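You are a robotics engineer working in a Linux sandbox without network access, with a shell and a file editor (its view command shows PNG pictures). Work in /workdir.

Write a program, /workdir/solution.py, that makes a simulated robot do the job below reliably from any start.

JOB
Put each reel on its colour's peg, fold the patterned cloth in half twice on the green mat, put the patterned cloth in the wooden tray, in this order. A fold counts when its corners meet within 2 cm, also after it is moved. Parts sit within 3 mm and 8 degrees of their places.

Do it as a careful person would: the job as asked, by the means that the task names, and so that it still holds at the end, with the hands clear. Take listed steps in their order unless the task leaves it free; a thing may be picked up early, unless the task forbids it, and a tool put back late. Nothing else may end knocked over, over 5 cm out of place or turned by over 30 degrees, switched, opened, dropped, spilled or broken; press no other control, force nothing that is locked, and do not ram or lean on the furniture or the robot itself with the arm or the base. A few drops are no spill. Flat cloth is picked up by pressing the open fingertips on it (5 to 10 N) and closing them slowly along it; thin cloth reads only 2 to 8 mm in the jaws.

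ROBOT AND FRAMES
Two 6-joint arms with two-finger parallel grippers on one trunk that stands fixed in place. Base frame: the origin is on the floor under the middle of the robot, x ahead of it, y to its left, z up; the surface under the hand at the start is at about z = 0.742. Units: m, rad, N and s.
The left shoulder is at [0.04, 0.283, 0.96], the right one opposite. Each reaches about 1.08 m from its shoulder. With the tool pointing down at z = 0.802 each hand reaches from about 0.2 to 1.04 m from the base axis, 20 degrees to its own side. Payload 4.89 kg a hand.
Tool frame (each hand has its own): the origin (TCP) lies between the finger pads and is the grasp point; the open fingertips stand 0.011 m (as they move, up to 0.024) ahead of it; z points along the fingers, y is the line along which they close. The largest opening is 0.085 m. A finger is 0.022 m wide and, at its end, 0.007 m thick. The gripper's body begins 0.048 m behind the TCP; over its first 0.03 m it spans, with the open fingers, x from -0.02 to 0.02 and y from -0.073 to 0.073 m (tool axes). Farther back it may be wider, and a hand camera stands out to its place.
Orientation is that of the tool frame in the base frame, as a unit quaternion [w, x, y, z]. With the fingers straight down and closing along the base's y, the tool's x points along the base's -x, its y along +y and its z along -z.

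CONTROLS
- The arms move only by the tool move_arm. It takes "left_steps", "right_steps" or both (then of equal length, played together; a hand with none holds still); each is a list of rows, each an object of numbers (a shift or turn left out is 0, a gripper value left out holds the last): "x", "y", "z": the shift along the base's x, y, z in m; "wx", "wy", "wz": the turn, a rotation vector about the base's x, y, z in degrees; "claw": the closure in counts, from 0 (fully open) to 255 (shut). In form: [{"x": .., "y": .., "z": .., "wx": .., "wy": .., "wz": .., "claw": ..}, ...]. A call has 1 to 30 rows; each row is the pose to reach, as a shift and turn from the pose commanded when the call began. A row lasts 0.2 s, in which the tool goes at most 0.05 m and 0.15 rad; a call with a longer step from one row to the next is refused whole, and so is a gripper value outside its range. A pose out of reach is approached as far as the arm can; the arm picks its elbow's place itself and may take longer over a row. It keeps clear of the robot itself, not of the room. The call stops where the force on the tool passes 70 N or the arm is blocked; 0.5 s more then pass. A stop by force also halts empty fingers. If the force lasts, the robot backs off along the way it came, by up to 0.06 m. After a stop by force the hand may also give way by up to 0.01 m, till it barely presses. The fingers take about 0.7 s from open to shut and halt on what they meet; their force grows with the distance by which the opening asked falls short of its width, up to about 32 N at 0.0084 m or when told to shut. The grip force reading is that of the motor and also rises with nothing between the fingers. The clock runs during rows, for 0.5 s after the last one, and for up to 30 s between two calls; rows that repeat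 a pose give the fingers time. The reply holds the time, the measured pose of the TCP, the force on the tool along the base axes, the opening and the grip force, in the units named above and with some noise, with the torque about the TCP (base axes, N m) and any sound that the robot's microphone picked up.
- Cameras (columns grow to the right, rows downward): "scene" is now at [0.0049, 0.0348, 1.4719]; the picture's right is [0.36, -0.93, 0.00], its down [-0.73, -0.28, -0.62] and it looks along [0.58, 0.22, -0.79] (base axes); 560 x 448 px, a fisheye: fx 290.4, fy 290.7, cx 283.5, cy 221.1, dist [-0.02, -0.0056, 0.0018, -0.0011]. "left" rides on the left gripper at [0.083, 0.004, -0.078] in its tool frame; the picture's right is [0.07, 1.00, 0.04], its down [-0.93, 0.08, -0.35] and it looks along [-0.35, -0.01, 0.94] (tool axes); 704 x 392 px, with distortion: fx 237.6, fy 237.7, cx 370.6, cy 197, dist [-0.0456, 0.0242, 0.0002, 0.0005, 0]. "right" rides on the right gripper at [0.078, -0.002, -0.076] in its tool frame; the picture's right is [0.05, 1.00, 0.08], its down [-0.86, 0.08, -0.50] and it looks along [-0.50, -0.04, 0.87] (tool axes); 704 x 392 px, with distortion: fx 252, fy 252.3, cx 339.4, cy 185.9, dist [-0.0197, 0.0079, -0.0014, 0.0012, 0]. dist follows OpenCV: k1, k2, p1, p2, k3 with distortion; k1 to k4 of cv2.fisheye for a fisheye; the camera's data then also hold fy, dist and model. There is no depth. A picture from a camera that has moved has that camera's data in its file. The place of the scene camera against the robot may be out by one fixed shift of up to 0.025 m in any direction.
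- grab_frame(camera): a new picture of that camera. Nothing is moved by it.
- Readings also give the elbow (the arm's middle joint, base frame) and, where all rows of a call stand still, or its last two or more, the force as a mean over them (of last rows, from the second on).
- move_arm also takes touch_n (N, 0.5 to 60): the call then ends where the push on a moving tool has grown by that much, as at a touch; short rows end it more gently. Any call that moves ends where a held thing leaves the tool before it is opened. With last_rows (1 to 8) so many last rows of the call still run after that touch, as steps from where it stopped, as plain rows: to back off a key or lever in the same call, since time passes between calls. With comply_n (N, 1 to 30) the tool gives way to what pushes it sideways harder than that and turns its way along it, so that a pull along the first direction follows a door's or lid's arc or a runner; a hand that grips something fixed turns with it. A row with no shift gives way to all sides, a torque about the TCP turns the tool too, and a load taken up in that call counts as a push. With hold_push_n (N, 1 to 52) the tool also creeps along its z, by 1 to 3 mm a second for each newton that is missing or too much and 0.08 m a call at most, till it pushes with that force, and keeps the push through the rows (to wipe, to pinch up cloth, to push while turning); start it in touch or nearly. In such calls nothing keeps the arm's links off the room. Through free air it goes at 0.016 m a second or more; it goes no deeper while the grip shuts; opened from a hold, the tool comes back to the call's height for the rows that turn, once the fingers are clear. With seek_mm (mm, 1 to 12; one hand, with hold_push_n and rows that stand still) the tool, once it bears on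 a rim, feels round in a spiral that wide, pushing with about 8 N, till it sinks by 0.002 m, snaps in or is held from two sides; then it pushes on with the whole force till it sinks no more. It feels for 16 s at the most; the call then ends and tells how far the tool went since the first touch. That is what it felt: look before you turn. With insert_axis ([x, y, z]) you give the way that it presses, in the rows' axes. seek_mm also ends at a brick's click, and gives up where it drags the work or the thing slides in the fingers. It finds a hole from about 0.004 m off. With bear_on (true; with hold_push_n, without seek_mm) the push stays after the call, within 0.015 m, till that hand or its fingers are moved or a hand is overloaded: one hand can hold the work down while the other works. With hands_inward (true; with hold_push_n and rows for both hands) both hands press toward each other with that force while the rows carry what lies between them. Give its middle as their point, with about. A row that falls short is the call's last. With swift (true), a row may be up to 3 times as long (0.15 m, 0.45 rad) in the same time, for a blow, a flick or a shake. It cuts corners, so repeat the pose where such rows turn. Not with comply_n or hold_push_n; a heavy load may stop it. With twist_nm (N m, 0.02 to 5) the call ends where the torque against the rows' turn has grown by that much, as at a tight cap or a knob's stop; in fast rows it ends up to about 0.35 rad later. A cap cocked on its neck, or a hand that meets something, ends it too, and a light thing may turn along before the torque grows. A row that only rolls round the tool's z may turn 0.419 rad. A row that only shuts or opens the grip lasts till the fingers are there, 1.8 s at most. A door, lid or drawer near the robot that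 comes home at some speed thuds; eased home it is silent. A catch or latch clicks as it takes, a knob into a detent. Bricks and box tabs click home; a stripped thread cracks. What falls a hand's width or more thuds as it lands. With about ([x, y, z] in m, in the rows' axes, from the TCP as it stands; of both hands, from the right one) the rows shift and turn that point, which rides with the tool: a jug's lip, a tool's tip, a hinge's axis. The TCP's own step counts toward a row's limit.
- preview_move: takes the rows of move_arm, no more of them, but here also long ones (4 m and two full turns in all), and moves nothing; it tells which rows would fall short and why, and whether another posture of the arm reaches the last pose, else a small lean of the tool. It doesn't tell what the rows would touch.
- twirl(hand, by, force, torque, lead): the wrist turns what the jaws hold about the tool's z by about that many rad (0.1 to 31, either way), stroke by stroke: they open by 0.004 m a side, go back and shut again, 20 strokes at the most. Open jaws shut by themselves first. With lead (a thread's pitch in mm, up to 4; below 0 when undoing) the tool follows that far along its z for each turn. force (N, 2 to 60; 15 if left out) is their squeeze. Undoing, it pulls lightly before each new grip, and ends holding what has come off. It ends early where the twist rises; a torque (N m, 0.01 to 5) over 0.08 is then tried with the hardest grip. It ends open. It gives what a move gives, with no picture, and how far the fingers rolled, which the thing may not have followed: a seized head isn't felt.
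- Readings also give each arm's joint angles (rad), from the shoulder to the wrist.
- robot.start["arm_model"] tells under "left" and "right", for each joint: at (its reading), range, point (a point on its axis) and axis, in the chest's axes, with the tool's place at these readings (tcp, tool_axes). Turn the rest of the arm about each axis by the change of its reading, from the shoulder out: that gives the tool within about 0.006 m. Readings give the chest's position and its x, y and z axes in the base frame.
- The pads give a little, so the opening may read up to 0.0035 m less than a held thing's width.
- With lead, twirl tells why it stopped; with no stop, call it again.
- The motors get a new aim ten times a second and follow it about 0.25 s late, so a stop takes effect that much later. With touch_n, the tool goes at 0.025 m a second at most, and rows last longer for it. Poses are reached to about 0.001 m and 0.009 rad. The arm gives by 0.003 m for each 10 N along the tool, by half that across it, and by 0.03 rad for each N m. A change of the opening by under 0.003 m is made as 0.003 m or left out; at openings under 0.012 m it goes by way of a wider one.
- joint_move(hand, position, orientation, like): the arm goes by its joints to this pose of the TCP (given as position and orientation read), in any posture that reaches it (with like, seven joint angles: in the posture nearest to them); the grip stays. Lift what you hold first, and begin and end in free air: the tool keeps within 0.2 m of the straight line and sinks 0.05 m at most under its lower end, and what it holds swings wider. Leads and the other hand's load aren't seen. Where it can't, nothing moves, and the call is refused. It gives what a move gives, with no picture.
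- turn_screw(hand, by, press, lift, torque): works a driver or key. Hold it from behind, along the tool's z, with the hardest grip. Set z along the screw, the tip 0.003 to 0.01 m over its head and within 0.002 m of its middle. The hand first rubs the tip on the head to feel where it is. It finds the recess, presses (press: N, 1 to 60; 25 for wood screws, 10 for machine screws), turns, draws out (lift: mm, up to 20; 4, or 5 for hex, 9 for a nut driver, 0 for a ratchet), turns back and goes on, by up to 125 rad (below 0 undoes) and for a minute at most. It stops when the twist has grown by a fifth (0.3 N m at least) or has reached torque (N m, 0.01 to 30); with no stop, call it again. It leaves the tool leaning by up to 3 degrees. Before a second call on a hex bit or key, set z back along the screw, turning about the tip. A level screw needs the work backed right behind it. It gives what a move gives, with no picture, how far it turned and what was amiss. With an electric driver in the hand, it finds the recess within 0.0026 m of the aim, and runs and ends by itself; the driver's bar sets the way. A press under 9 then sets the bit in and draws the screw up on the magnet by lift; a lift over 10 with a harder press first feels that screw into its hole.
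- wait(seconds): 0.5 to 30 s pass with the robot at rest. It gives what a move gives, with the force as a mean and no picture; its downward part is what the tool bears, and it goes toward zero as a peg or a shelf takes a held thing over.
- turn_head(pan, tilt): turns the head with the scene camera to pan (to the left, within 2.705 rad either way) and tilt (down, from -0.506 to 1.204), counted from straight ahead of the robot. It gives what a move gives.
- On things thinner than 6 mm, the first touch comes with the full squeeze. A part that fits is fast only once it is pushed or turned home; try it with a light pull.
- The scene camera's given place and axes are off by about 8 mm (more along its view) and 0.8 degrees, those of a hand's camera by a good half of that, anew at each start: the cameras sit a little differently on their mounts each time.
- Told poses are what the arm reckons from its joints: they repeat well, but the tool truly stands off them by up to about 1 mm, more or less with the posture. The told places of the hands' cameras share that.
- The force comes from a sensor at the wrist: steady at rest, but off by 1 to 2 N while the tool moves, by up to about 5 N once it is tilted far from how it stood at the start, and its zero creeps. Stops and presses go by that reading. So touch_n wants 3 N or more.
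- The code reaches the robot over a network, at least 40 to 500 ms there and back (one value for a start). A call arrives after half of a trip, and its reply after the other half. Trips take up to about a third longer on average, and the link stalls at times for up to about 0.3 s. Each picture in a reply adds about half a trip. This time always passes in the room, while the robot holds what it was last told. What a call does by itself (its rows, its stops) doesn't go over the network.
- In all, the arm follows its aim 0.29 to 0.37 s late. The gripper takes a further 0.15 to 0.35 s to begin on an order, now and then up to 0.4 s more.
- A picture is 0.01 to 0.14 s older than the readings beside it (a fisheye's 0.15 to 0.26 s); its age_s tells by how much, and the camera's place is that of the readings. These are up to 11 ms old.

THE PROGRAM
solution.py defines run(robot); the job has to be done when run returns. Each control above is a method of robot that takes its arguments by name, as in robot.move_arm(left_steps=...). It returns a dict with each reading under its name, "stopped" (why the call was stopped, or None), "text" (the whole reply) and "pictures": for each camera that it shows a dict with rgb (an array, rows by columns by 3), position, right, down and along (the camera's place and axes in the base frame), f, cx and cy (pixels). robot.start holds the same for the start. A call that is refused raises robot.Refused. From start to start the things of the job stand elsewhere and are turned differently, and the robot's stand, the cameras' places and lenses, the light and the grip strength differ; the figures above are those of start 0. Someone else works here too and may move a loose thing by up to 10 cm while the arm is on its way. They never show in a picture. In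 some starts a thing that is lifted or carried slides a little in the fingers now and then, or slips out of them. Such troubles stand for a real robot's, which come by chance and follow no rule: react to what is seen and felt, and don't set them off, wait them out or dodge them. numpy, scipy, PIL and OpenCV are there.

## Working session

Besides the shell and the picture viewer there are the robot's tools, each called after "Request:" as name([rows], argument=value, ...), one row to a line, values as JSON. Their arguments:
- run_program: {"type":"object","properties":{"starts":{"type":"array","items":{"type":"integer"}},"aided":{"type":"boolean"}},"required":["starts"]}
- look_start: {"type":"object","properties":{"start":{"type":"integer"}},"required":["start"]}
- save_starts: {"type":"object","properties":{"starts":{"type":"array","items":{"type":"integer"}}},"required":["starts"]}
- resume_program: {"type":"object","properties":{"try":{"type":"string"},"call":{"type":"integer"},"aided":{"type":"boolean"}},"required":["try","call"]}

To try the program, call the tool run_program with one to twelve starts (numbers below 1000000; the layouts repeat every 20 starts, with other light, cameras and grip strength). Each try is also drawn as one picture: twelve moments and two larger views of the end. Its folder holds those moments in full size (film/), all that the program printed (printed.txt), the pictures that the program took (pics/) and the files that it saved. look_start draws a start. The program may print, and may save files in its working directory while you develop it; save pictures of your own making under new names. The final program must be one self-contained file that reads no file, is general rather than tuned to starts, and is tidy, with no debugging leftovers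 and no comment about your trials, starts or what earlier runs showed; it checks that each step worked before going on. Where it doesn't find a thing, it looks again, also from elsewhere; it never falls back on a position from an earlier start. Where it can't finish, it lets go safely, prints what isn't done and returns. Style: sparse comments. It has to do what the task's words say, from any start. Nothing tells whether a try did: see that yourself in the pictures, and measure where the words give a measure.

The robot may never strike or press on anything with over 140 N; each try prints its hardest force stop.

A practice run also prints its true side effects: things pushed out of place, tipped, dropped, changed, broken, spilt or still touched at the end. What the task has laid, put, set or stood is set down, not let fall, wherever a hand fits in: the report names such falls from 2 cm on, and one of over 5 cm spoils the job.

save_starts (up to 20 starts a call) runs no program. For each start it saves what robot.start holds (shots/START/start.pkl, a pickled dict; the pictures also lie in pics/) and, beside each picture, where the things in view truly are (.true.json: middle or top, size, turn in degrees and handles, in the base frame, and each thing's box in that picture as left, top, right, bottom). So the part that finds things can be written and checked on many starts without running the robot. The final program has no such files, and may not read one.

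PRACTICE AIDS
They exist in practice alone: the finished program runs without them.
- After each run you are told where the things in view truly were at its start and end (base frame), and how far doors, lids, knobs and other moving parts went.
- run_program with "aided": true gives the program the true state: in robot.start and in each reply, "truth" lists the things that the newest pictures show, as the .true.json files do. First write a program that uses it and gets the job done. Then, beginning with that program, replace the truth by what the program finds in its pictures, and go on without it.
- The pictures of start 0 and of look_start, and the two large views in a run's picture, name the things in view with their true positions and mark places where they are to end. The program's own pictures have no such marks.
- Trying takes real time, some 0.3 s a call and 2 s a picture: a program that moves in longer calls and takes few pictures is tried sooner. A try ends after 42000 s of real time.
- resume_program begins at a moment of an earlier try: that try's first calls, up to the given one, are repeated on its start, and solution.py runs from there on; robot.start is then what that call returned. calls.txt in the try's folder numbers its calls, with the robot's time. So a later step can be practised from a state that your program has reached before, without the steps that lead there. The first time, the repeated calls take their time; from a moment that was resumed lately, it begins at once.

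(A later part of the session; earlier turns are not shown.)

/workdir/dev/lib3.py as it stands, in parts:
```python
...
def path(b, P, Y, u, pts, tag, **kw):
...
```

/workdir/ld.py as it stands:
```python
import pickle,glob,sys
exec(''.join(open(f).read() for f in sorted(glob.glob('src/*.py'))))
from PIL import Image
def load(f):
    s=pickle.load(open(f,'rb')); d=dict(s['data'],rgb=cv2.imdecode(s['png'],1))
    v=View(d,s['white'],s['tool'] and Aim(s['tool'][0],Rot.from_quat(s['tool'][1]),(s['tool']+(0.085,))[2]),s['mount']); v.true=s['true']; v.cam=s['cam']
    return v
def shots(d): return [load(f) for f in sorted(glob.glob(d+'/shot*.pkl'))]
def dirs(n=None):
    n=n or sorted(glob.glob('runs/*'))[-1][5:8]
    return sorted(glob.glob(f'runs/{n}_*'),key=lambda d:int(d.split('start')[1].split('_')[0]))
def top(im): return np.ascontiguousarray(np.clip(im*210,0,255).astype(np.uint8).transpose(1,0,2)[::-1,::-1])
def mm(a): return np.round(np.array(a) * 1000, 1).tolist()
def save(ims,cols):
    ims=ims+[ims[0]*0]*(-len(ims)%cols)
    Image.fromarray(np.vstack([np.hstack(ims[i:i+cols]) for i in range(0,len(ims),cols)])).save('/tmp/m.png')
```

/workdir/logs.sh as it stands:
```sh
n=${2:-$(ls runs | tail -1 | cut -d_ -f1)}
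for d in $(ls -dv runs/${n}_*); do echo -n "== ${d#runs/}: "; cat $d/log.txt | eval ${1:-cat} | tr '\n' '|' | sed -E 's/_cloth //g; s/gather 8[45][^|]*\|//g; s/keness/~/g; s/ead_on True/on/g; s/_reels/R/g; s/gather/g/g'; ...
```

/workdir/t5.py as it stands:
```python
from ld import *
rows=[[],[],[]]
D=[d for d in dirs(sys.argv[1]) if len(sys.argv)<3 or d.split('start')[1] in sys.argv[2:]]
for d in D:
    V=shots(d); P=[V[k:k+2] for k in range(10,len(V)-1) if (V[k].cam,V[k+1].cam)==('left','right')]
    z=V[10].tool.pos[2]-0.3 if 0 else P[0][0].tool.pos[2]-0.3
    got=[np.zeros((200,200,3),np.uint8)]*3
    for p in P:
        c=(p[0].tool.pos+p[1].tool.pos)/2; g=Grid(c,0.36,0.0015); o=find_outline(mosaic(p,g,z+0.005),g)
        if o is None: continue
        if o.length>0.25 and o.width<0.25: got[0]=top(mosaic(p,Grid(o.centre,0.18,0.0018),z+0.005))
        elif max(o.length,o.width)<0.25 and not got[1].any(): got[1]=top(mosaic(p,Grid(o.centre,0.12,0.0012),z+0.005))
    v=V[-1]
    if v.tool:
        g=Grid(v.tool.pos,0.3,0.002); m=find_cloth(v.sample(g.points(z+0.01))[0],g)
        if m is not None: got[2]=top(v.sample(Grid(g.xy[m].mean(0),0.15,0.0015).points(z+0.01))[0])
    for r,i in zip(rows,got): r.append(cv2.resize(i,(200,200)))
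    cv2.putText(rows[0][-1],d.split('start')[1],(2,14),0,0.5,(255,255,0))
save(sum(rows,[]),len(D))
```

Request:
run_program(starts=[22,1101,1102,1103,1105,1106,1108,1109,1110,1112,1114,1117], aided=true)

```text
start 22: the program ran to its end; ended at 436 s after 216 calls; force stops 0; side effects: none; picture: runs/042_start22/film.png
truly, at the start (base frame, m): blue thread reel middle [0.515, -0.459, 0.754], turned 160.0 degrees; yellow thread reel middle [0.506, -0.198, 0.754], turned -67.0 degrees; red thread reel middle [0.552, -0.338, 0.754], turned -175.0 degrees; patterned cloth middle [0.733, 0.011, 0.736], its own corners [[0.907, -0.173, 0.735], [0.92, 0.183, 0.735], [0.56, 0.198, 0.735], [0.547, -0.162, 0.735]], 100% lying open; green mat top [0.72, 0.036, 0.735], turned 85.0 degrees; order tray top [0.751, -0.361, 0.738], turned -94.0 degrees; reel holder middle [0.49, -0.328, 0.754], turned -83.0 degrees; wooden tray middle [0.751, -0.361, 0.749], turned -94.0 degrees
truly, at the end (base frame, m): blue thread reel middle [0.483, -0.27, 0.766], turned 100.0 degrees; yellow thread reel middle [0.49, -0.328, 0.766], turned -121.0 degrees; red thread reel middle [0.496, -0.386, 0.766], turned 138.0 degrees; patterned cloth middle [0.749, -0.354, 0.742], its own corners [[0.663, -0.267, 0.74], [0.673, -0.266, 0.739], [0.674, -0.263, 0.739], [0.666, -0.27, 0.739]], 24% lying open; green mat top [0.72, 0.036, 0.735], turned 85.0 degrees; order tray top [0.751, -0.361, 0.738], turned -94.0 degrees; wooden tray middle [0.751, -0.361, 0.749], turned -94.0 degrees; teal t-shirt middle [0.745, 0.499, 0.759], its own corners (two of the hem, then the upper outer ends) [[0.762, 0.49, 0.734], [0.733, 0.551, 0.735], [0.714, 0.589, 0.739], [0.805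, 0.421, 0.734]], the middle of its top edge [0.754, 0.614, 0.735], 24% lying open; spray bottle middle [0.964, 0.41, 0.868], turned -167.0 degrees; reel holder middle [0.49, -0.328, 0.754], turned -83.0 degrees

start 1101: the program ran to its end; ended at 530 s after 293 calls; force stops 0; side effects: none; picture: runs/042_start1101/film.png
truly, at the start (base frame, m): blue thread reel middle [0.503, -0.255, 0.756], turned -80.0 degrees; yellow thread reel middle [0.604, -0.213, 0.756], turned 123.0 degrees; red thread reel middle [0.538, -0.109, 0.756], turned -39.0 degrees; patterned cloth middle [0.608, 0.254, 0.739], its own corners [[0.822, 0.116, 0.738], [0.748, 0.465, 0.738], [0.395, 0.392, 0.738], [0.47, 0.041, 0.738]], 100% lying open; green mat top [0.623, 0.28, 0.738], turned 95.0 degrees; order tray top [0.765, -0.091, 0.741], turned -77.0 degrees; reel holder middle [0.468, -0.113, 0.756], turned -94.0 degrees; wooden tray middle [0.765, -0.091, 0.751], turned -77.0 degrees
truly, at the end (base frame, m): blue thread reel middle [0.472, -0.059, 0.767], turned -144.0 degrees; yellow thread reel middle [0.468, -0.113, 0.767], turned 177.0 degrees; red thread reel middle [0.464, -0.167, 0.767], turned 20.0 degrees; patterned cloth middle [0.753, -0.083, 0.744], its own corners [[0.645, -0.028, 0.743], [0.648, -0.028, 0.741], [0.647, -0.025, 0.742], [0.647, -0.031, 0.742]], 24% lying open; green mat top [0.623, 0.28, 0.738], turned 95.0 degrees; order tray top [0.765, -0.091, 0.741], turned -77.0 degrees; wooden tray middle [0.765, -0.091, 0.751], turned -77.0 degrees; teal t-shirt middle [0.567, 0.741, 0.762], its own corners (two of the hem, then the upper outer ends) [[0.586, 0.735, 0.737], [0.546, 0.79, 0.738], [0.521, 0.824, 0.742],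 [0.64, 0.675, 0.737]], the middle of its top edge [0.556, 0.856, 0.738], 24% lying open

start 1102: the program ran to its end; ended at 400 s after 233 calls; force stops 0; side effects: none; picture: runs/042_start1102/film.png
truly, at the start (base frame, m): blue thread reel middle [0.515, -0.459, 0.754], turned 160.0 degrees; yellow thread reel middle [0.506, -0.198, 0.754], turned -67.0 degrees; red thread reel middle [0.552, -0.338, 0.754], turned -175.0 degrees; patterned cloth middle [0.733, 0.011, 0.736], its own corners [[0.907, -0.173, 0.735], [0.92, 0.183, 0.735], [0.56, 0.198, 0.735], [0.547, -0.162, 0.735]], 100% lying open; green mat top [0.72, 0.036, 0.735], turned 85.0 degrees; order tray top [0.751, -0.361, 0.738], turned -94.0 degrees; reel holder middle [0.49, -0.328, 0.754], turned -83.0 degrees; wooden tray middle [0.751, -0.361, 0.749], turned -94.0 degrees
truly, at the end (base frame, m): blue thread reel middle [0.485, -0.27, 0.766], turned 106.0 degrees; yellow thread reel middle [0.491, -0.328, 0.766], turned -121.0 degrees; red thread reel middle [0.498, -0.385, 0.766], turned 137.0 degrees; patterned cloth middle [0.752, -0.35, 0.742], its own corners [[0.691, -0.251, 0.742], [0.681, -0.26, 0.739], [0.689, -0.247, 0.739], [0.683, -0.257, 0.74]], 22% lying open; green mat top [0.72, 0.036, 0.735], turned 85.0 degrees; order tray top [0.751, -0.361, 0.738], turned -94.0 degrees; wooden tray middle [0.751, -0.361, 0.749], turned -94.0 degrees; teal t-shirt middle [0.745, 0.499, 0.759], its own corners (two of the hem, then the upper outer ends) [[0.762, 0.49, 0.734], [0.733, 0.551, 0.735], [0.714, 0.589, 0.739], [0.805, 0.421, 0.734]], the middle of its top edge [0.754, 0.614, 0.735], 24% lying open; spray bottle middle [0.964, 0.41,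 0.868], turned -167.0 degrees; reel holder middle [0.491, -0.328, 0.754], turned -83.0 degrees

start 1103: the program ran to its end; ended at 500 s after 236 calls; force stops 0; side effects: none; picture: runs/042_start1103/film.png
truly, at the start (base frame, m): blue thread reel middle [0.664, -0.271, 0.755], turned 95.0 degrees; yellow thread reel middle [0.63, -0.125, 0.755], turned -1.0 degrees; red thread reel middle [0.651, -0.188, 0.755], turned 104.0 degrees; patterned cloth middle [0.785, 0.15, 0.736], its own corners [[0.971, -0.022, 0.735], [0.96, 0.334, 0.735], [0.6, 0.324, 0.735], [0.612, -0.036, 0.735]], 100% lying open; green mat top [0.765, 0.145, 0.735], turned 92.0 degrees; order tray top [0.861, -0.249, 0.738], turned -99.0 degrees; reel holder middle [0.59, -0.267, 0.755], turned -78.0 degrees; wooden tray middle [0.861, -0.249, 0.748], turned -99.0 degrees
truly, at the end (base frame, m): blue thread reel middle [0.577, -0.207, 0.768], turned 59.0 degrees; yellow thread reel middle [0.591, -0.267, 0.768], turned -37.0 degrees; red thread reel middle [0.604, -0.328, 0.768], turned 98.0 degrees; patterned cloth middle [0.89, -0.212, 0.746], its own corners [[0.824, -0.127, 0.738], [0.825, -0.126, 0.738], [0.842, -0.117, 0.739], [0.855, -0.117, 0.739]], 18% lying open; green mat top [0.765, 0.145, 0.735], turned 92.0 degrees; order tray top [0.892, -0.209, 0.738], turned -88.0 degrees; wooden tray middle [0.892, -0.209, 0.748], turned -88.0 degrees; teal t-shirt middle [0.734, 0.608, 0.759], its own corners (two of the hem, then the upper outer ends) [[0.752, 0.601, 0.734], [0.715, 0.658, 0.734], [0.692, 0.693, 0.738], [0.803, 0.538, 0.734]], the middle of its top edge [0.728, 0.723, 0.734], 24% lying open; glue bottle middle [1.026, 0.523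, 0.82], turned -136.0 degrees

start 1105: the program ran to its end; ended at 419 s after 245 calls; force stops 0; side effects: none; picture: runs/042_start1105/film.png
truly, at the start (base frame, m): blue thread reel middle [0.62, -0.15, 0.769], turned -14.0 degrees; yellow thread reel middle [0.698, -0.206, 0.769], turned 22.0 degrees; red thread reel middle [0.672, -0.262, 0.769], turned -8.0 degrees; patterned cloth middle [0.833, 0.081, 0.749], its own corners [[1.003, -0.107, 0.748], [1.023, 0.249, 0.748], [0.663, 0.27, 0.748], [0.643, -0.089, 0.748]], 100% lying open; green mat top [0.814, 0.082, 0.748], turned 84.0 degrees; order tray top [0.868, -0.332, 0.751], turned -85.0 degrees; reel holder middle [0.58, -0.289, 0.769], turned -108.0 degrees; wooden tray middle [0.868, -0.332, 0.762], turned -85.0 degrees
truly, at the end (base frame, m): blue thread reel middle [0.599, -0.23, 0.782], turned 17.0 degrees; yellow thread reel middle [0.58, -0.29, 0.782], turned 88.0 degrees; red thread reel middle [0.561, -0.349, 0.782], turned -3.0 degrees; patterned cloth middle [0.866, -0.325, 0.754], its own corners [[0.773, -0.247, 0.753], [0.781, -0.247, 0.752], [0.775, -0.247, 0.752], [0.776, -0.247, 0.752]], 24% lying open; green mat top [0.814, 0.082, 0.748], turned 84.0 degrees; order tray top [0.868, -0.332, 0.751], turned -85.0 degrees; glue bottle middle [0.649, 0.53, 0.834], turned -61.0 degrees; wooden tray middle [0.868, -0.332, 0.762], turned -85.0 degrees; teal t-shirt middle [0.848, 0.545, 0.772], its own corners (two of the hem, then the upper outer ends) [[0.865, 0.536, 0.747], [0.836, 0.597, 0.747], [0.818, 0.635, 0.751], [0.906, 0.466, 0.747]], the middle of its top edge [0.858, 0.66, 0.748], 24% lying open; spray bottle middle [1.034, 0.508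, 0.881], turned -169.0 degrees; reel holder middle [0.58, -0.289, 0.769], turned -108.0 degrees

start 1106: the program ran to its end; ended at 401 s after 217 calls; force stops 0; side effects: none; picture: runs/042_start1106/film.png
truly, at the start (base frame, m): blue thread reel middle [0.616, -0.16, 0.754], turned -153.0 degrees; yellow thread reel middle [0.634, -0.303, 0.754], turned 115.0 degrees; red thread reel middle [0.616, -0.356, 0.754], turned -1.0 degrees; patterned cloth middle [0.767, 0.149, 0.736], its own corners [[0.966, -0.007, 0.735], [0.925, 0.347, 0.735], [0.568, 0.307, 0.735], [0.609, -0.05, 0.735]], 100% lying open; green mat top [0.742, 0.143, 0.735], turned 90.0 degrees; order tray top [0.817, -0.251, 0.738], turned -95.0 degrees; reel holder middle [0.554, -0.249, 0.754], turned -89.0 degrees
truly, at the end (base frame, m): blue thread reel middle [0.552, -0.193, 0.765], turned 153.0 degrees; yellow thread reel middle [0.553, -0.25, 0.765], turned 62.0 degrees; red thread reel middle [0.554, -0.307, 0.765], turned -90.0 degrees; patterned cloth middle [0.823, -0.255, 0.742], its own corners [[0.753, -0.157, 0.739], [0.749, -0.164, 0.738], [0.763, -0.151, 0.738], [0.786, -0.144, 0.739]], 24% lying open; green mat top [0.742, 0.143, 0.735], turned 90.0 degrees; order tray top [0.817, -0.251, 0.738], turned -95.0 degrees; wooden tray middle [0.817, -0.251, 0.747], turned -95.0 degrees; teal t-shirt middle [0.727, 0.607, 0.759], its own corners (two of the hem, then the upper outer ends) [[0.745, 0.599, 0.734], [0.71, 0.657, 0.734], [0.688, 0.693, 0.738], [0.793, 0.534, 0.734]], the middle of its top edge [0.726, 0.722, 0.734], 24% lying open; glue bottle middle [1.129, -0.275, 0.82], turned 172.0 degrees; reel holder middle [0.554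, -0.249, 0.754], turned -89.0 degrees

start 1108: the program ran to its end; ended at 384 s after 216 calls; force stops 0; side effects: none; picture: runs/042_start1108/film.png
truly, at the start (base frame, m): blue thread reel middle [0.624, -0.442, 0.766], turned -121.0 degrees; yellow thread reel middle [0.612, -0.255, 0.766], turned 4.0 degrees; red thread reel middle [0.575, -0.441, 0.766], turned -9.0 degrees; patterned cloth middle [0.689, 0.089, 0.746], its own corners [[0.873, -0.085, 0.746], [0.865, 0.272, 0.746], [0.505, 0.265, 0.746], [0.513, -0.095, 0.746]], 100% lying open; green mat top [0.679, 0.07, 0.746], turned 93.0 degrees; order tray top [0.793, -0.321, 0.748], turned -81.0 degrees; reel holder middle [0.516, -0.332, 0.766], turned -92.0 degrees; wooden tray middle [0.793, -0.321, 0.758], turned -81.0 degrees
truly, at the end (base frame, m): blue thread reel middle [0.518, -0.27, 0.778], turned -73.0 degrees; yellow thread reel middle [0.516, -0.331, 0.778], turned 45.0 degrees; red thread reel middle [0.513, -0.393, 0.778], turned 38.0 degrees; patterned cloth middle [0.779, -0.311, 0.751], its own corners [[0.677, -0.252, 0.75], [0.676, -0.261, 0.749], [0.676, -0.249, 0.749], [0.674, -0.255, 0.75]], 23% lying open; green mat top [0.679, 0.07, 0.746], turned 93.0 degrees; order tray top [0.793, -0.321, 0.748], turned -81.0 degrees; wooden tray middle [0.793, -0.321, 0.758], turned -81.0 degrees; teal t-shirt middle [0.642, 0.533, 0.769], its own corners (two of the hem, then the upper outer ends) [[0.66, 0.526, 0.745], [0.623, 0.583, 0.745], [0.599, 0.618, 0.749], [0.712, 0.464, 0.744]], the middle of its top edge [0.635, 0.648, 0.745], 24% lying open; reel holder middle [0.516, -0.332, 0.766], turned -92.0 degrees

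start 1109: the program ran to its end; ended at 393 s after 234 calls; force stops 0; side effects: none; picture: runs/042_start1109/film.png
truly, at the start (base frame, m): blue thread reel middle [0.597, -0.213, 0.763], turned 74.0 degrees; yellow thread reel middle [0.635, -0.397, 0.763], turned -141.0 degrees; red thread reel middle [0.712, -0.254, 0.763], turned -41.0 degrees; patterned cloth middle [0.827, 0.021, 0.744], its own corners [[0.997, -0.167, 0.744], [1.018, 0.188, 0.744], [0.658, 0.211, 0.744], [0.637, -0.148, 0.744]], 100% lying open; green mat top [0.81, 0.024, 0.743], turned 84.0 degrees; order tray top [0.869, -0.354, 0.746], turned -91.0 degrees; reel holder middle [0.571, -0.346, 0.763], turned -95.0 degrees
truly, at the end (base frame, m): blue thread reel middle [0.576, -0.285, 0.776], turned 110.0 degrees; yellow thread reel middle [0.572, -0.345, 0.776], turned -93.0 degrees; red thread reel middle [0.567, -0.406, 0.776], turned 7.0 degrees; patterned cloth middle [0.859, -0.354, 0.749], its own corners [[0.76, -0.29, 0.746], [0.765, -0.287, 0.746], [0.77, -0.272, 0.746], [0.777, -0.267, 0.747]], 24% lying open; green mat top [0.81, 0.024, 0.743], turned 84.0 degrees; order tray top [0.869, -0.354, 0.746], turned -91.0 degrees; glue bottle middle [0.647, 0.447, 0.829], turned -63.0 degrees; wooden tray middle [0.869, -0.354, 0.756], turned -91.0 degrees; teal t-shirt middle [0.847, 0.487, 0.767], its own corners (two of the hem, then the upper outer ends) [[0.864, 0.477, 0.743], [0.836, 0.539, 0.743], [0.818, 0.577, 0.747], [0.905, 0.407, 0.742]], the middle of its top edge [0.858, 0.601, 0.743], 24% lying open; spray bottle middle [1.042, 0.405, 0.876], turned -172.0 degrees

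start 1110: the program ran to its end; ended at 448 s after 234 calls; force stops 0; side effects: none; picture: runs/042_start1110/film.png
truly, at the start (base frame, m): blue thread reel middle [0.705, -0.115, 0.756], turned -115.0 degrees; yellow thread reel middle [0.678, -0.184, 0.756], turned -122.0 degrees; red thread reel middle [0.709, -0.067, 0.756], turned 31.0 degrees; patterned cloth middle [0.752, 0.193, 0.737], its own corners [[0.951, 0.035, 0.736], [0.912, 0.39, 0.736], [0.554, 0.352, 0.736], [0.593, -0.005, 0.736]], 100% lying open; green mat top [0.77, 0.221, 0.736], turned 94.0 degrees; order tray top [0.914, -0.16, 0.74], turned -101.0 degrees; reel holder middle [0.601, -0.185, 0.756], turned -75.0 degrees
truly, at the end (base frame, m): blue thread reel middle [0.585, -0.127, 0.768], turned -151.0 degrees; yellow thread reel middle [0.602, -0.186, 0.768], turned -170.0 degrees; red thread reel middle [0.617, -0.243, 0.768], turned -5.0 degrees; patterned cloth middle [0.91, -0.165, 0.743], its own corners [[0.839, -0.07, 0.741], [0.849, -0.068, 0.74], [0.851, -0.057, 0.74], [0.845, -0.066, 0.741]], 24% lying open; green mat top [0.77, 0.221, 0.736], turned 94.0 degrees; order tray top [0.913, -0.167, 0.74], turned -101.0 degrees; wooden tray middle [0.913, -0.167, 0.75], turned -101.0 degrees; teal t-shirt middle [0.727, 0.683, 0.76], its own corners (two of the hem, then the upper outer ends) [[0.745, 0.676, 0.735], [0.707, 0.732, 0.736], [0.683, 0.767, 0.74], [0.798, 0.615, 0.735]], the middle of its top edge [0.719, 0.798, 0.736], 24% lying open; reel holder middle [0.601, -0.185, 0.756], turned -75.0 degrees

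start 1112: the program ran to its end; ended at 405 s after 235 calls; force stops 0; side effects: none; picture: runs/042_start1112/film.png
truly, at the start (base frame, m): blue thread reel middle [0.557, -0.378, 0.763], turned -26.0 degrees; yellow thread reel middle [0.588, -0.118, 0.763], turned 122.0 degrees; red thread reel middle [0.619, -0.188, 0.763], turned -146.0 degrees; patterned cloth middle [0.701, 0.127, 0.743], its own corners [[0.87, -0.063, 0.743], [0.893, 0.293, 0.743], [0.534, 0.318, 0.743], [0.51, -0.041, 0.743]], 100% lying open; green mat top [0.728, 0.125, 0.743], turned 85.0 degrees; order tray top [0.787, -0.276, 0.746], turned -102.0 degrees; reel holder middle [0.506, -0.244, 0.763], turned -106.0 degrees; wooden tray middle [0.787, -0.276, 0.755], turned -102.0 degrees
truly, at the end (base frame, m): blue thread reel middle [0.523, -0.184, 0.776], turned 6.0 degrees; yellow thread reel middle [0.507, -0.244, 0.776], turned 159.0 degrees; red thread reel middle [0.49, -0.303, 0.776], turned -112.0 degrees; patterned cloth middle [0.783, -0.268, 0.748], its own corners [[0.713, -0.169, 0.747], [0.717, -0.172, 0.746], [0.72, -0.166, 0.746], [0.705, -0.178, 0.747]], 24% lying open; green mat top [0.728, 0.125, 0.743], turned 85.0 degrees; order tray top [0.787, -0.276, 0.746], turned -102.0 degrees; wooden tray middle [0.787, -0.276, 0.755], turned -102.0 degrees; teal t-shirt middle [0.757, 0.588, 0.766], its own corners (two of the hem, then the upper outer ends) [[0.774, 0.579, 0.742], [0.745, 0.64, 0.742], [0.726, 0.678, 0.746], [0.816, 0.51, 0.742]], the middle of its top edge [0.766, 0.703, 0.742], 24% lying open; glue bottle middle [1.091, -0.118, 0.828], turned 82.0 degrees; spray bottle middle [0.978, 0.532, 0.876], turned 102.0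 degrees; reel holder middle [0.506, -0.244, 0.763], turned -106.0 degrees

start 1114: the program ran to its end; ended at 477 s after 236 calls; force stops 0; side effects: none; picture: runs/042_start1114/film.png
truly, at the start (base frame, m): blue thread reel middle [0.665, -0.45, 0.759], turned 54.0 degrees; yellow thread reel middle [0.75, -0.246, 0.759], turned -2.0 degrees; red thread reel middle [0.747, -0.363, 0.759], turned -70.0 degrees; patterned cloth middle [0.871, 0.029, 0.739], its own corners [[1.057, -0.144, 0.739], [1.046, 0.213, 0.739], [0.686, 0.203, 0.739], [0.697, -0.157, 0.739]], 100% lying open; green mat top [0.845, 0.058, 0.738], turned 88.0 degrees; order tray top [0.964, -0.324, 0.741], turned -82.0 degrees; reel holder middle [0.648, -0.324, 0.759], turned -87.0 degrees
truly, at the end (base frame, m): blue thread reel middle [0.645, -0.263, 0.771], turned 42.0 degrees; yellow thread reel middle [0.648, -0.325, 0.771], turned -50.0 degrees; red thread reel middle [0.652, -0.386, 0.771], turned -122.0 degrees; patterned cloth middle [0.964, -0.326, 0.745], its own corners [[0.871, -0.265, 0.743], [0.887, -0.242, 0.741], [0.88, -0.243, 0.741], [0.885, -0.25, 0.742]], 20% lying open; green mat top [0.845, 0.058, 0.738], turned 88.0 degrees; order tray top [0.964, -0.324, 0.741], turned -82.0 degrees; glue bottle middle [0.653, 0.46, 0.824], turned -117.0 degrees; wooden tray middle [0.964, -0.324, 0.75], turned -82.0 degrees; teal t-shirt middle [0.845, 0.522, 0.762], its own corners (two of the hem, then the upper outer ends) [[0.862, 0.514, 0.737], [0.829, 0.573, 0.738], [0.809, 0.61, 0.742], [0.909, 0.447, 0.737]], the middle of its top edge [0.847, 0.637, 0.738], 24% lying open; spray bottle middle [1.039, 0.449, 0.871], turned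 -45.0 degrees; reel holder middle [0.648, -0.324, 0.759], turned -87.0 degrees

start 1117: the program ran to its end; ended at 369 s after 216 calls; force stops 0; side effects: none; picture: runs/042_start1117/film.png
truly, at the start (base frame, m): blue thread reel middle [0.603, -0.427, 0.767], turned 121.0 degrees; yellow thread reel middle [0.624, -0.197, 0.767], turned 152.0 degrees; red thread reel middle [0.618, -0.261, 0.767], turned -97.0 degrees; patterned cloth middle [0.734, 0.106, 0.748], its own corners [[0.929, -0.057, 0.748], [0.899, 0.299, 0.748], [0.54, 0.27, 0.748], [0.57, -0.088, 0.748]], 100% lying open; green mat top [0.724, 0.081, 0.747], turned 90.0 degrees; order tray top [0.812, -0.317, 0.75], turned -94.0 degrees; reel holder middle [0.519, -0.311, 0.767], turned -96.0 degrees; wooden tray middle [0.812, -0.317, 0.76], turned -94.0 degrees
truly, at the end (base frame, m): blue thread reel middle [0.526, -0.251, 0.78], turned 169.0 degrees; yellow thread reel middle [0.52, -0.311, 0.78], turned -160.0 degrees; red thread reel middle [0.513, -0.372, 0.78], turned -91.0 degrees; patterned cloth middle [0.812, -0.318, 0.754], its own corners [[0.721, -0.238, 0.751], [0.725, -0.243, 0.75], [0.8, -0.204, 0.76], [0.757, -0.215, 0.75]], 24% lying open; green mat top [0.724, 0.081, 0.747], turned 90.0 degrees; order tray top [0.812, -0.317, 0.75], turned -94.0 degrees; wooden tray middle [0.812, -0.317, 0.76], turned -94.0 degrees; teal t-shirt middle [0.711, 0.545, 0.771], its own corners (two of the hem, then the upper outer ends) [[0.729, 0.538, 0.747], [0.695, 0.596, 0.747], [0.673, 0.632, 0.751], [0.777, 0.473, 0.746]], the middle of its top edge [0.71, 0.66, 0.747], 24% lying open; reel holder middle [0.519, -0.311, 0.767], turned -96.0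 degrees
```

```bash
cd /workdir; bash logs.sh "grep -vE 'keness 0.[89]|flat|ead_on True'"; python3 t5.py 042
```

```text
== 042_start22: R ryb|R yb|R b|R |g 1.6/1.6|361,178,358,177 0.97 f1 1,-2 3,-2|174,359,178,356 0.97 f1 1,1 2,2|170,325,180,305 0.96 f1 2,1 1,2|g 1.6/2.6|189,172,177,162 0.95 [-1,12 -1,7 5,-3] MAX 16 top 26|153,187,171,179 0.96 [-13,-3 -7,-3 2,5] MAX 16 top 25|scoop 85.1/1.6|END [-10,-1 -7,-4 1,3] MAX 11 top 32|
== 042_start1101: R ryb|R yb|R b|   STOP 155.7 stopped in row 9 (right hand): the held thing left the tool; the commanded pose is now the measured one|R b|R b|t 0,0,24 [0.5, -0.5, 0.0]|R |g 1.5/1.5|362,181,357,175 0.97 f1 2,-1 2,-1|173,359,178,360 0.97 f1 1,1 1,1|172,327,178,307 0.96 f1 2,1 1,1|g 2.4/2.4|181,169,173,168 0.96 [-1,4 0,1 4,-2] MAX 7 top 15|164,181,166,178 0.95 [-4,-2 -1,0 1,5] MAX 8 top 15|scoop 85.1/2.0|END [-3,0 -1,-3 -1,3] MAX 5 top 18|
== 042_start1102: R ryb|R ryb|R yb|R y|R |g 1.6/1.6|367,178,355,174 0.98 f1 -9,-6 4,-7|179,365,180,354 0.97 f1 5,-10 7,4|175,326,179,309 0.96 f1 6,-10 7,3|g 2.6/1.9|177,174,177,151 0.95 [9,-10 2,-2 11,-6] MAX 13 top 16|148,177,171,177 0.95 [10,9 2,2 6,12] MAX 13 top 16|scoop 85.1/1.6|END [10,9 2,3 8,13] MAX 15 top 23|
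== 042_start1103: R ryb|R ry|R y|R |g 1.4/1.4|362,179,356,175 0.98 f1 2,-1 3,-1|174,358,179,356 0.97 f1 1,2 2,2|174,325,178,314 0.97 f1 2,2 1,1|g 1.4/2.2|181,194,178,161 0.92 [6,-4 30,-37 21,-23] MAX 47 top 21|164,182,180,181 0.93 [4,5 39,27 24,19] MAX 47 top 20|scoop 85.0/0.0|let_go |167,181,176,181 0.95 [4,5 39,27 24,19] MAX 47 top 19|pinch 85.0/2.5|END [-1,-1 30,9 17,9] MAX 32 top 34|
== 042_start1105: R ryb|R ryb|R yb|R b|R |g 1.5/1.5|359,179,355,174 0.98 f1 3,1 -4,2|176,359,181,355 0.97 f1 -1,4 -1,-4|176,333,183,302 0.96 f1 -1,3 -3,-5|g 1.9/1.9|183,169,176,168 0.95 [-2,12 2,4 2,5] MAX 12 top 22|160,182,165,178 0.95 [-11,-6 -5,0 -6,0] MAX 12 top 22|scoop 85.3/1.5|END [-8,0 -5,0 -6,0] MAX 8 top 20|
== 042_start1106: R ryb|R ry|t 0,0,27 [-0.2, 0.0, -0.4]|R y|R |g 2.0/1.7|362,182,358,176 0.97 f1 7,2 1,1|172,358,181,358 0.98 f1 -2,7 -1,2|171,327,181,313 0.97 f1 -2,8 -3,1|g 1.7/2.0|180,188,183,167 0.93 [1,0 21,-37 13,-14] MAX 42 top 25|160,186,191,177 0.95 [-1,1 34,26 12,15] MAX 43 top 27|scoop 85.1/1.7|END [4,7 37,20 14,13] MAX 42 top 25|
== 042_start1108: R ryb|R yb|R y|R |g 1.5/1.5|362,174,355,176 0.98 f1 -4,-2 0,-2|178,357,178,355 0.97 f1 2,-3 2,1|176,327,177,309 0.97 f1 4,-4 1,0|g 1.9/1.9|174,161,177,158 0.96 [9,-2 7,0 11,-5] MAX 12 top 22|156,171,157,179 0.95 [0,9 -1,6 3,12] MAX 12 top 22|scoop 85.1/1.5|END [1,9 -2,6 0,12] MAX 12 top 19|
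== 042_start1109: R ryb|R rb|R r|R |g 2.0/1.5|361,179,355,178 0.97 f1 4,0 1,-1|170,359,182,354 0.97 f1 0,4 1,1|172,332,181,309 0.96 f1 0,4 -1,-1|g 1.5/2.0|184,179,178,171 0.94 [0,5 14,-19 12,-11] MAX 27 top 31|161,183,180,179 0.95 [-5,-2 14,18 7,14] MAX 27 top 31|scoop 85.3/1.5|END [-5,-3 12,20 5,15] MAX 28 top 26|
== 042_start1110: R ryb|R rb|R rb|t -1,0,31 [0.3, -1.0, -0.8]|R b|R |g 1.5/1.5|362,179,356,176 0.97 f1 0,2 -8,1|176,360,181,356 0.97 f1 -2,0 -2,-9|176,331,177,303 0.97 f1 -2,1 -2,-9|g 2.1/2.1|176,177,181,167 0.96 [-2,8 2,4 12,0] MAX 16 top 30|171,175,170,181 0.94 [-9,-1 -3,3 2,11] MAX 16 top 30|scoop 84.9/1.5|END [-10,-2 -4,2 2,11] MAX 17 top 27|
== 042_start1112: R ryb|t 0,0,34 [0.5, -0.5, -0.5]|R yb|R yb|R b|R |g 1.5/1.5|363,177,356,175 0.97 f1 -4,-3 2,-3|177,359,179,355 0.97 f1 3,-4 4,2|176,333,178,311 0.97 f1 3,-4 2,1|g 2.0/2.4|183,169,177,164 0.95 [4,2 -4,10 7,-4] MAX 17 top 21|160,182,164,176 0.95 [-3,4 -11,-4 4,7] MAX 18 top 21|scoop 85.3/1.5|END [-4,3 -12,-6 3,6] MAX 19 top 21|
== 042_start1114: R ryb|R yb|R b|R |g 1.4/1.4|361,180,355,173 0.97 f1 0,0 -4,0|174,357,183,357 0.97 f1 0,-1 0,-4|170,326,182,308 0.97 f1 0,0 0,-5|g 2.2/2.2|180,164,176,162 0.95 [-5,3 -2,0 0,5] MAX 5 top 22|161,176,164,179 0.94 [-2,-5 1,-2 -4,0] MAX 5 top 22|scoop 85.3/0.0|let_go |158,176,164,179 0.94 [-3,-5 0,-2 -5,0] MAX 5 top 21|pinch 85.3/1.4|END [-16,-23 -2,-8 -7,-1] MAX 28 top 28|
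== 042_start1117: R ryb|R ry|R y|R |g 1.5/2.0|361,180,354,174 0.97 f1 4,3 -4,2|169,360,182,356 0.98 f1 -3,4 -3,-5|169,328,182,319 0.97 f1 -2,4 -3,-6|g 2.0/2.4|178,193,182,165 0.93 [3,2 27,-37 39,-75] MAX 85 top 34|159,179,194,181 0.94 [-4,2 30,31 70,46] MAX 86 top 31|scoop 84.8/2.0|END [-4,5 32,28 75,39] MAX 86 top 27|
```

```bash
cd /workdir && cat > /tmp/v.py <<'E'
import sys; sys.path.insert(0,'.')
from ld import *
ims=[]
for s in (1103,1106,1109,1117,22,1101,1108,1114):
    V=shots(f'runs/042_start{s}')
    k=[i for i,v in enumerate(V) if v.cam=='left' and v.tool.pos[2]<0.83 and 0.045<v.tool.opening<0.055][0]
    r=V[k].data['rgb']
    ims.append(cv2.resize(np.clip(r[110:270,280:450]*1.3,0,255).astype(np.uint8),(408,384),interpolation=cv2.INTER_CUBIC)); cv2.putText(ims[-1],str(s),(2,20),0,0.7,(255,255,0))
save(ims,4)
E
python3 /tmp/v.py
```

```text
(no output)
```

View /tmp/m.png

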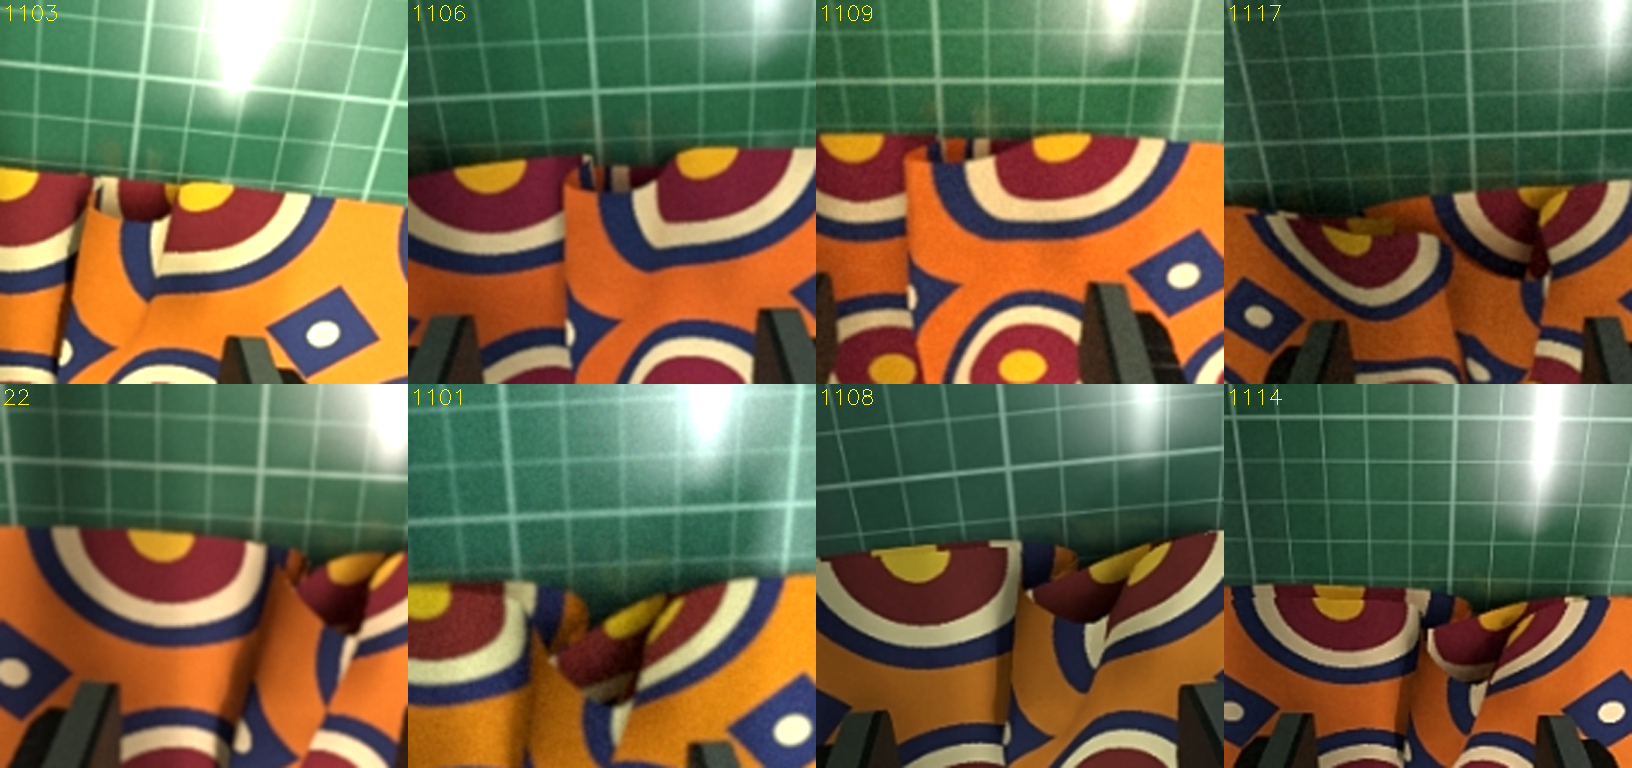

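```bash
cd /workdir && for f in e12 e13 e14 e15 e16 e17 e18; do echo "#### $f"; cat dev/$f.py | cut -c1-200 | grep -v '^$'; done | head -170
```

```text
#### e12
def run(robot):
    b = Bot(robot)
    k = variant(robot); mode = k % 3
    st = [(0.036, 0.012), (0.04, 0)]
    side = 0.032; hang = 0.148
    T = things(robot.start)['order tray']
    C = corners(b); c = C.mean(0)
    u = C[0] + C[1] - C[2] - C[3]; u /= np.linalg.norm(u); v = np.cross(Z, u)
    yaw = np.arctan2(u[1], u[0])
    Y = dict(left=yaw - np.pi / 2, right=yaw + np.pi / 2)
    P = dict(left=c + v * (0.18 - side), right=c - v * (0.18 - side))
    pinch2(b, P, {h: down(Y[h]) for h in P}, st)
    path(b, P, Y, u, [(0, 0.03, 0, 3, None), (0, hang + 0.05, 0, 6, None)], None)
    E = {h: P[h] - u * 0.13 for h in P}
    lay(b, E, Y, u, hang, mode); off(b, E, Y, u)
    C = corners(b); z = c[2]
    v = C[1] + C[2] - C[0] - C[3]; v[2] = 0; v /= np.linalg.norm(v); u = np.cross(v, Z); yaw = np.arctan2(u[1], u[0])
    c = C.mean(0) - u * (0.09 if k < 3 else 0.075); c[2] = z
    b.go('left', c + v * 0.35 + Z * 0.25, down(yaw - np.pi / 2))
    Y = dict(right=yaw); P = dict(right=c)
    pinch2(b, P, {h: down(Y[h]) for h in P}, st)
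    path(b, P, Y, v, [(0, 0.03, 0, 3, None), (0, hang + 0.05, 0, 6, None)], None)
    E = {h: P[h] - v * 0.09 for h in P}
    lay(b, E, Y, v, hang, mode); off(b, E, Y, v)
    b.look('right')
    w = 0.05
    P = dict(right=E['right'] - v * (0.032 + 0.008 - w / 2))
    pinch2(b, P, {h: down(Y[h]) for h in P}, [(w, 0)], cam='right')
    hang = 0.14
    path(b, P, Y, v, [(0.02, 0.04, 0, 3, None), (0.1, hang + 0.08, 0, 8, None)], 'lift')
    b.look('right')
    a = (np.radians(T['yaw']) + np.pi / 4) % (np.pi / 2) - np.pi / 4; u = np.array([np.cos(a), np.sin(a), 0]); half = T['size'][0] / 2
    Y = dict(right=a + np.pi / 2); P = dict(right=np.array(T['top']))
    path(b, P, Y, u, [(half + 0.03, hang + 0.08, 30, None, None), (half + 0.03, hang + 0.025, 30, 3, None)], 'ready')
    e = half - 0.03 - hang
    path(b, P, Y, u, [(half - 0.03, hang - 0.01, 30, 3, None), (half - 0.1, hang - 0.07, 30, 4, None), (e, 0.012, 30, 5, None)], 'lay')
    b.look('right')
    off(b, dict(right=P['right'] + u * e), Y, u, 30)
    b.go('right', P['right'] + Z * 0.12)
    b.look('right')
#### e13
def run(robot):
    b = Bot(robot)
    k = variant(robot)
    st = [(0.036, 0.012), (0.04, 0)]
    side = 0.032; hang = 0.148
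    M = np.array(things(robot.start)['green mat']['top'])
    C = corners(b); c = C.mean(0)
    u = C[0] + C[1] - C[2] - C[3]; u /= np.linalg.norm(u); v = np.cross(Z, u)
    yaw = np.arctan2(u[1], u[0])
    Y = dict(left=yaw - np.pi / 2, right=yaw + np.pi / 2)
    P = dict(left=c + v * (0.18 - side), right=c - v * (0.18 - side))
    pinch2(b, P, {h: down(Y[h]) for h in P}, st)
    path(b, P, Y, u, [(0, 0.03, 0, 3, None), (0, hang + 0.05, 0, 6, None)], None)
    E = {h: P[h] - u * (0.13 if k < 2 else 0.06) for h in P}
    lay(b, E, Y, u, hang, 45 if k else 0); off(b, E, Y, u)
    C = corners(b); z = c[2]
    v = C[1] + C[2] - C[0] - C[3]; v[2] = 0; v /= np.linalg.norm(v); u = np.cross(v, Z); yaw = np.arctan2(u[1], u[0])
    c = C.mean(0) - u * 0.089; c[2] = z
    if k < 2:
        b.go('left', c + v * 0.35 + Z * 0.25, down(yaw - np.pi / 2))
        Y = dict(right=yaw); P = dict(right=c)
        pinch2(b, P, {h: down(Y[h]) for h in P}, st)
        path(b, P, Y, v, [(0, 0.03, 0, 3, None), (0, hang + 0.05, 0, 10, None)], 'lift')
        E = {h: P[h] - v * 0.13 for h in P}
        lay(b, E, Y, v, hang, [0, -25][k]); off(b, E, Y, v)
    else:
        if k % 2 == 0:
            b.go('left', c + v * 0.35 + Z * 0.15, down(yaw - np.pi / 2))
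            Q = dict(right=c); R = dict(right=down(yaw)); sg = 1
        else:
            Q = dict(right=c - v * 0.11, left=c + v * 0.11); R = dict(right=down(yaw + np.pi / 2), left=down(yaw - np.pi / 2)); sg = 1
        b.go2({h: (Q[h] + Z * 0.06, R[h], 0) for h in Q})
        b.go2({h: (Q[h] + Z * 0.025, R[h], 0) for h in Q})
        for h in Q: b.go(h, Q[h], touch_n=3)
        T = [Rot.from_rotvec(Z * a) for a in np.linspace(0, sg * np.pi / 2, 21)]
        b.play({h: [(c + t.apply(b.cmd[h][0] - c), t * R[h], None) for t in T[:1] * 2 + T] for h in Q}, hold_push_n=4); extra(b)
        b.go2({h: (b.cmd[h][0] + Z * 0.08, None, None) for h in Q}); log(b, 'turned'); print(*gap(b))
        if k % 2: b.play({h: [(c + t.inv().apply(b.cmd[h][0] - c), t.inv() * b.cmd[h][1], None) for t in T] for h in Q})
        C = corners(b)
        u = C[0] + C[3] - C[1] - C[2]; u[2] = 0; u /= np.linalg.norm(u); v = np.cross(Z, u); yaw = np.arctan2(u[1], u[0])
        c = C.mean(0) - v * 0.089; c[2] = z
        Y = dict(left=yaw - np.pi / 2, right=yaw + np.pi / 2)
        P = dict(left=c + v * 0.06, right=c - v * 0.06)
        TILT.update(left=8 * (k > 3), right=8 * (k > 3))
        pinch2(b, P, {h: rot(Y, h, 0, 0) for h in P}, st)
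        path(b, P, Y, u, [(0, 0.03, 0, 3, None), (0, hang + 0.05, 0, 6, None)], 'lift')
        E = {h: P[h] - u * 0.1 for h in P}
        lay(b, E, Y, u, hang, 30); off(b, E, Y, u)
        b.look('left')
    b.look('right')
#### e14
def run(robot):
    b = Bot(robot)
    k = variant(robot)
    c, u, v, yaw = fold1_turn(b, robot)
    st, push, dl, dr = [
      ([(0.036, 0.012), (0.04, 0.012), (0.03, 0)], 6, 0.06, 0.06),
      ([(0.036, 0.012), (0.04, 0.012), (0.02, 0)], 2.5, 0.06, 0.06),
      ([(0.036, 0.012), (0.04, 0.012), (0.016, 0)], 6, 0.06, 0.06),
      ([(0.044, 0.02), (0.05, 0.02), (0.04, 0)], 4, 0.06, 0.06),
      ([(0.036, 0.012), (0.05, 0.02), (0.04, 0)], 4, 0.07, 0.045),
      ([(0.04, 0.02), (0.06, 0.03), (0.04, 0)], 4, 0.07, 0.045),
    ][k]
    hang = 0.18 - sum(a - e for a, e in st) / 2
    Y = dict(left=yaw - np.pi / 2, right=yaw + np.pi / 2)
    P = dict(left=c + v * dl, right=c - v * dr)
    pinch2(b, P, {h: rot(Y, h, 0, 0) for h in P}, st, push, cam='left')
    path(b, P, Y, u, [(0, 0.03, 0, 3, None), (0, hang + 0.05, 0, 6, None)], 'lift')
    b.look('left')
    E = {h: P[h] - u * 0.1 for h in P}
    lay(b, E, Y, u, hang, 30); off(b, E, Y, u)
    b.look('left')
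#### e15
def run(robot):
    b = Bot(robot)
    b.look('scene')
    C = corners(b); z = C[:, 2].min()
    u = C[0] + C[3] - C[1] - C[2]; u[2] = 0; u /= np.linalg.norm(u); v = np.cross(Z, u); yaw = np.arctan2(u[1], u[0])
    c = C.mean(0) - v * 0.089; c[2] = z
    R = down(yaw + np.pi / 2)
    for dx, st in ((0, [(0.036, 0.012), (0.04, 0)]), (0.11, [(0.07, 0)]), (-0.11, [(0.03, 0.006), (0.024, 0.006), (0.024, 0)])):
        P = c + v * 0.06 + u * (dx - np.sign(dx) * 0.03)
        b.go('left', P + v * 0.085 + Z * 0.055, down(yaw - np.pi / 2, np.radians(50), yaw - np.pi / 2), 0); extra(b)
        b.go('right', P + Z * 0.08, R, claw_for(st[0][0])); extra(b)
        for w, e in st:
            b.go('right', P + Z * (0.006 + tip_len(w)), R)
            b.go('right', None, None, claw_for(w))
            b.go('right', P, touch_n=3)
            for x in np.linspace(w, e, int(np.ceil((w - e) / 0.0125)) + 1):
                b.play(dict(right=[(*b.cmd['right'], claw_for(x))] * (2 if x else 5)), hold_push_n=6)
                b.look('left')
        log(b, 'p')
        b.go('right', P + Z * 0.04, step=0.01); b.look('left')
        b.go('right', P + Z * 0.03); b.go('right', None, None, 180); b.go('right', P + Z * 0.1)
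#### e16
def run(robot):
    b = Bot(robot)
    k = variant(robot)
    c, u, v, yaw = fold1_turn(b, robot)
    a, hh = [(0.055, 0.005), (0.055, 0.03), (0.055, 0.06), (0.075, 0.03), (0.035, 0.04), (0.075, 0.06)][k]
    st = [(0.036, 0.012), (0.04, 0)]; hang = 0.148
    Y = dict(left=yaw - np.pi / 2, right=yaw + np.pi / 2)
    P = dict(left=c + v * 0.068, right=c - v * (0.09 - a))
    TILT['left'] = 20
    path(b, dict(left=P['left'] + v * 0.05), Y, u, [(0, 0.05, 0, None, 0.085)], None)
    pinch2(b, dict(right=P['right']), dict(right=down(Y['right'])), st, cam='left')
    path(b, dict(right=P['right']), Y, u, [(0, hh, 0, 4, None)], None)
    b.look('left')
    path(b, dict(left=P['left']), Y, u, [(0, hh + 0.04, 0, None, 0.07), (0, hh, 0, 3, 0.07), (0, hh, 0, 1, 0.03), (0, hh, 0, 5, 0)], 'left')
    b.look('left')
    path(b, P, Y, u, [(0, hang + 0.05, 0, 8, None)], 'lift')
    b.look('left')
    E = {h: P[h] - u * 0.1 for h in P}
    lay(b, E, Y, u, hang, 30, 45, 0.016); off(b, E, Y, u, 45, 0.016)
#### e17
def letgo(b, hs):
    b.play({h: [(b.pose(h)[0] + Z * 0.006, b.cmd[h][1], None)] * 2 + [(b.pose(h)[0] + Z * 0.006, b.cmd[h][1], claw_for(0.04))] + [(b.pose(h)[0] + Z * 0.05, b.cmd[h][1], None)] for h in hs})
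def run(robot):
    b = Bot(robot)
    k = variant(robot)
    c, u, v, yaw = fold1_turn(b, robot)
    Y = dict(left=yaw - np.pi / 2, right=yaw + np.pi / 2)
    P = dict(left=c + v * 0.064, right=c - v * 0.042)
    TILT.update(left=8, right=0)
    R = {h: rot(Y, h, 0, 0) for h in P}
    path(b, dict(left=P['left'] + v * 0.05), Y, u, [(0, 0.05, 0, None, 0.085)], None)
    one = lambda h: (dict([(h, P[h])]), R)
    def recentre():
```

```bash
cd /workdir && cat > t12.py <<'E'
from ld import *
ims=[]
for d in sum([dirs(n) for n in sys.argv[1:]],[]):
    V=shots(d)
    K=[i for i,v in enumerate(V) if v.cam=='left' and v.tool.pos[2]<0.83 and 0.043<v.tool.opening<0.07]
    if not K: continue
    r=V[K[0]].data['rgb']
    ims.append(cv2.resize(np.clip(r[110:290,270:470]*1.3,0,255).astype(np.uint8),(300,270),interpolation=cv2.INTER_CUBIC)); cv2.putText(ims[-1],d.split('start')[1],(2,20),0,0.7,(255,255,0))
save(ims,5)
E
python3 t12.py 024 039
```

```text
(no output)
```

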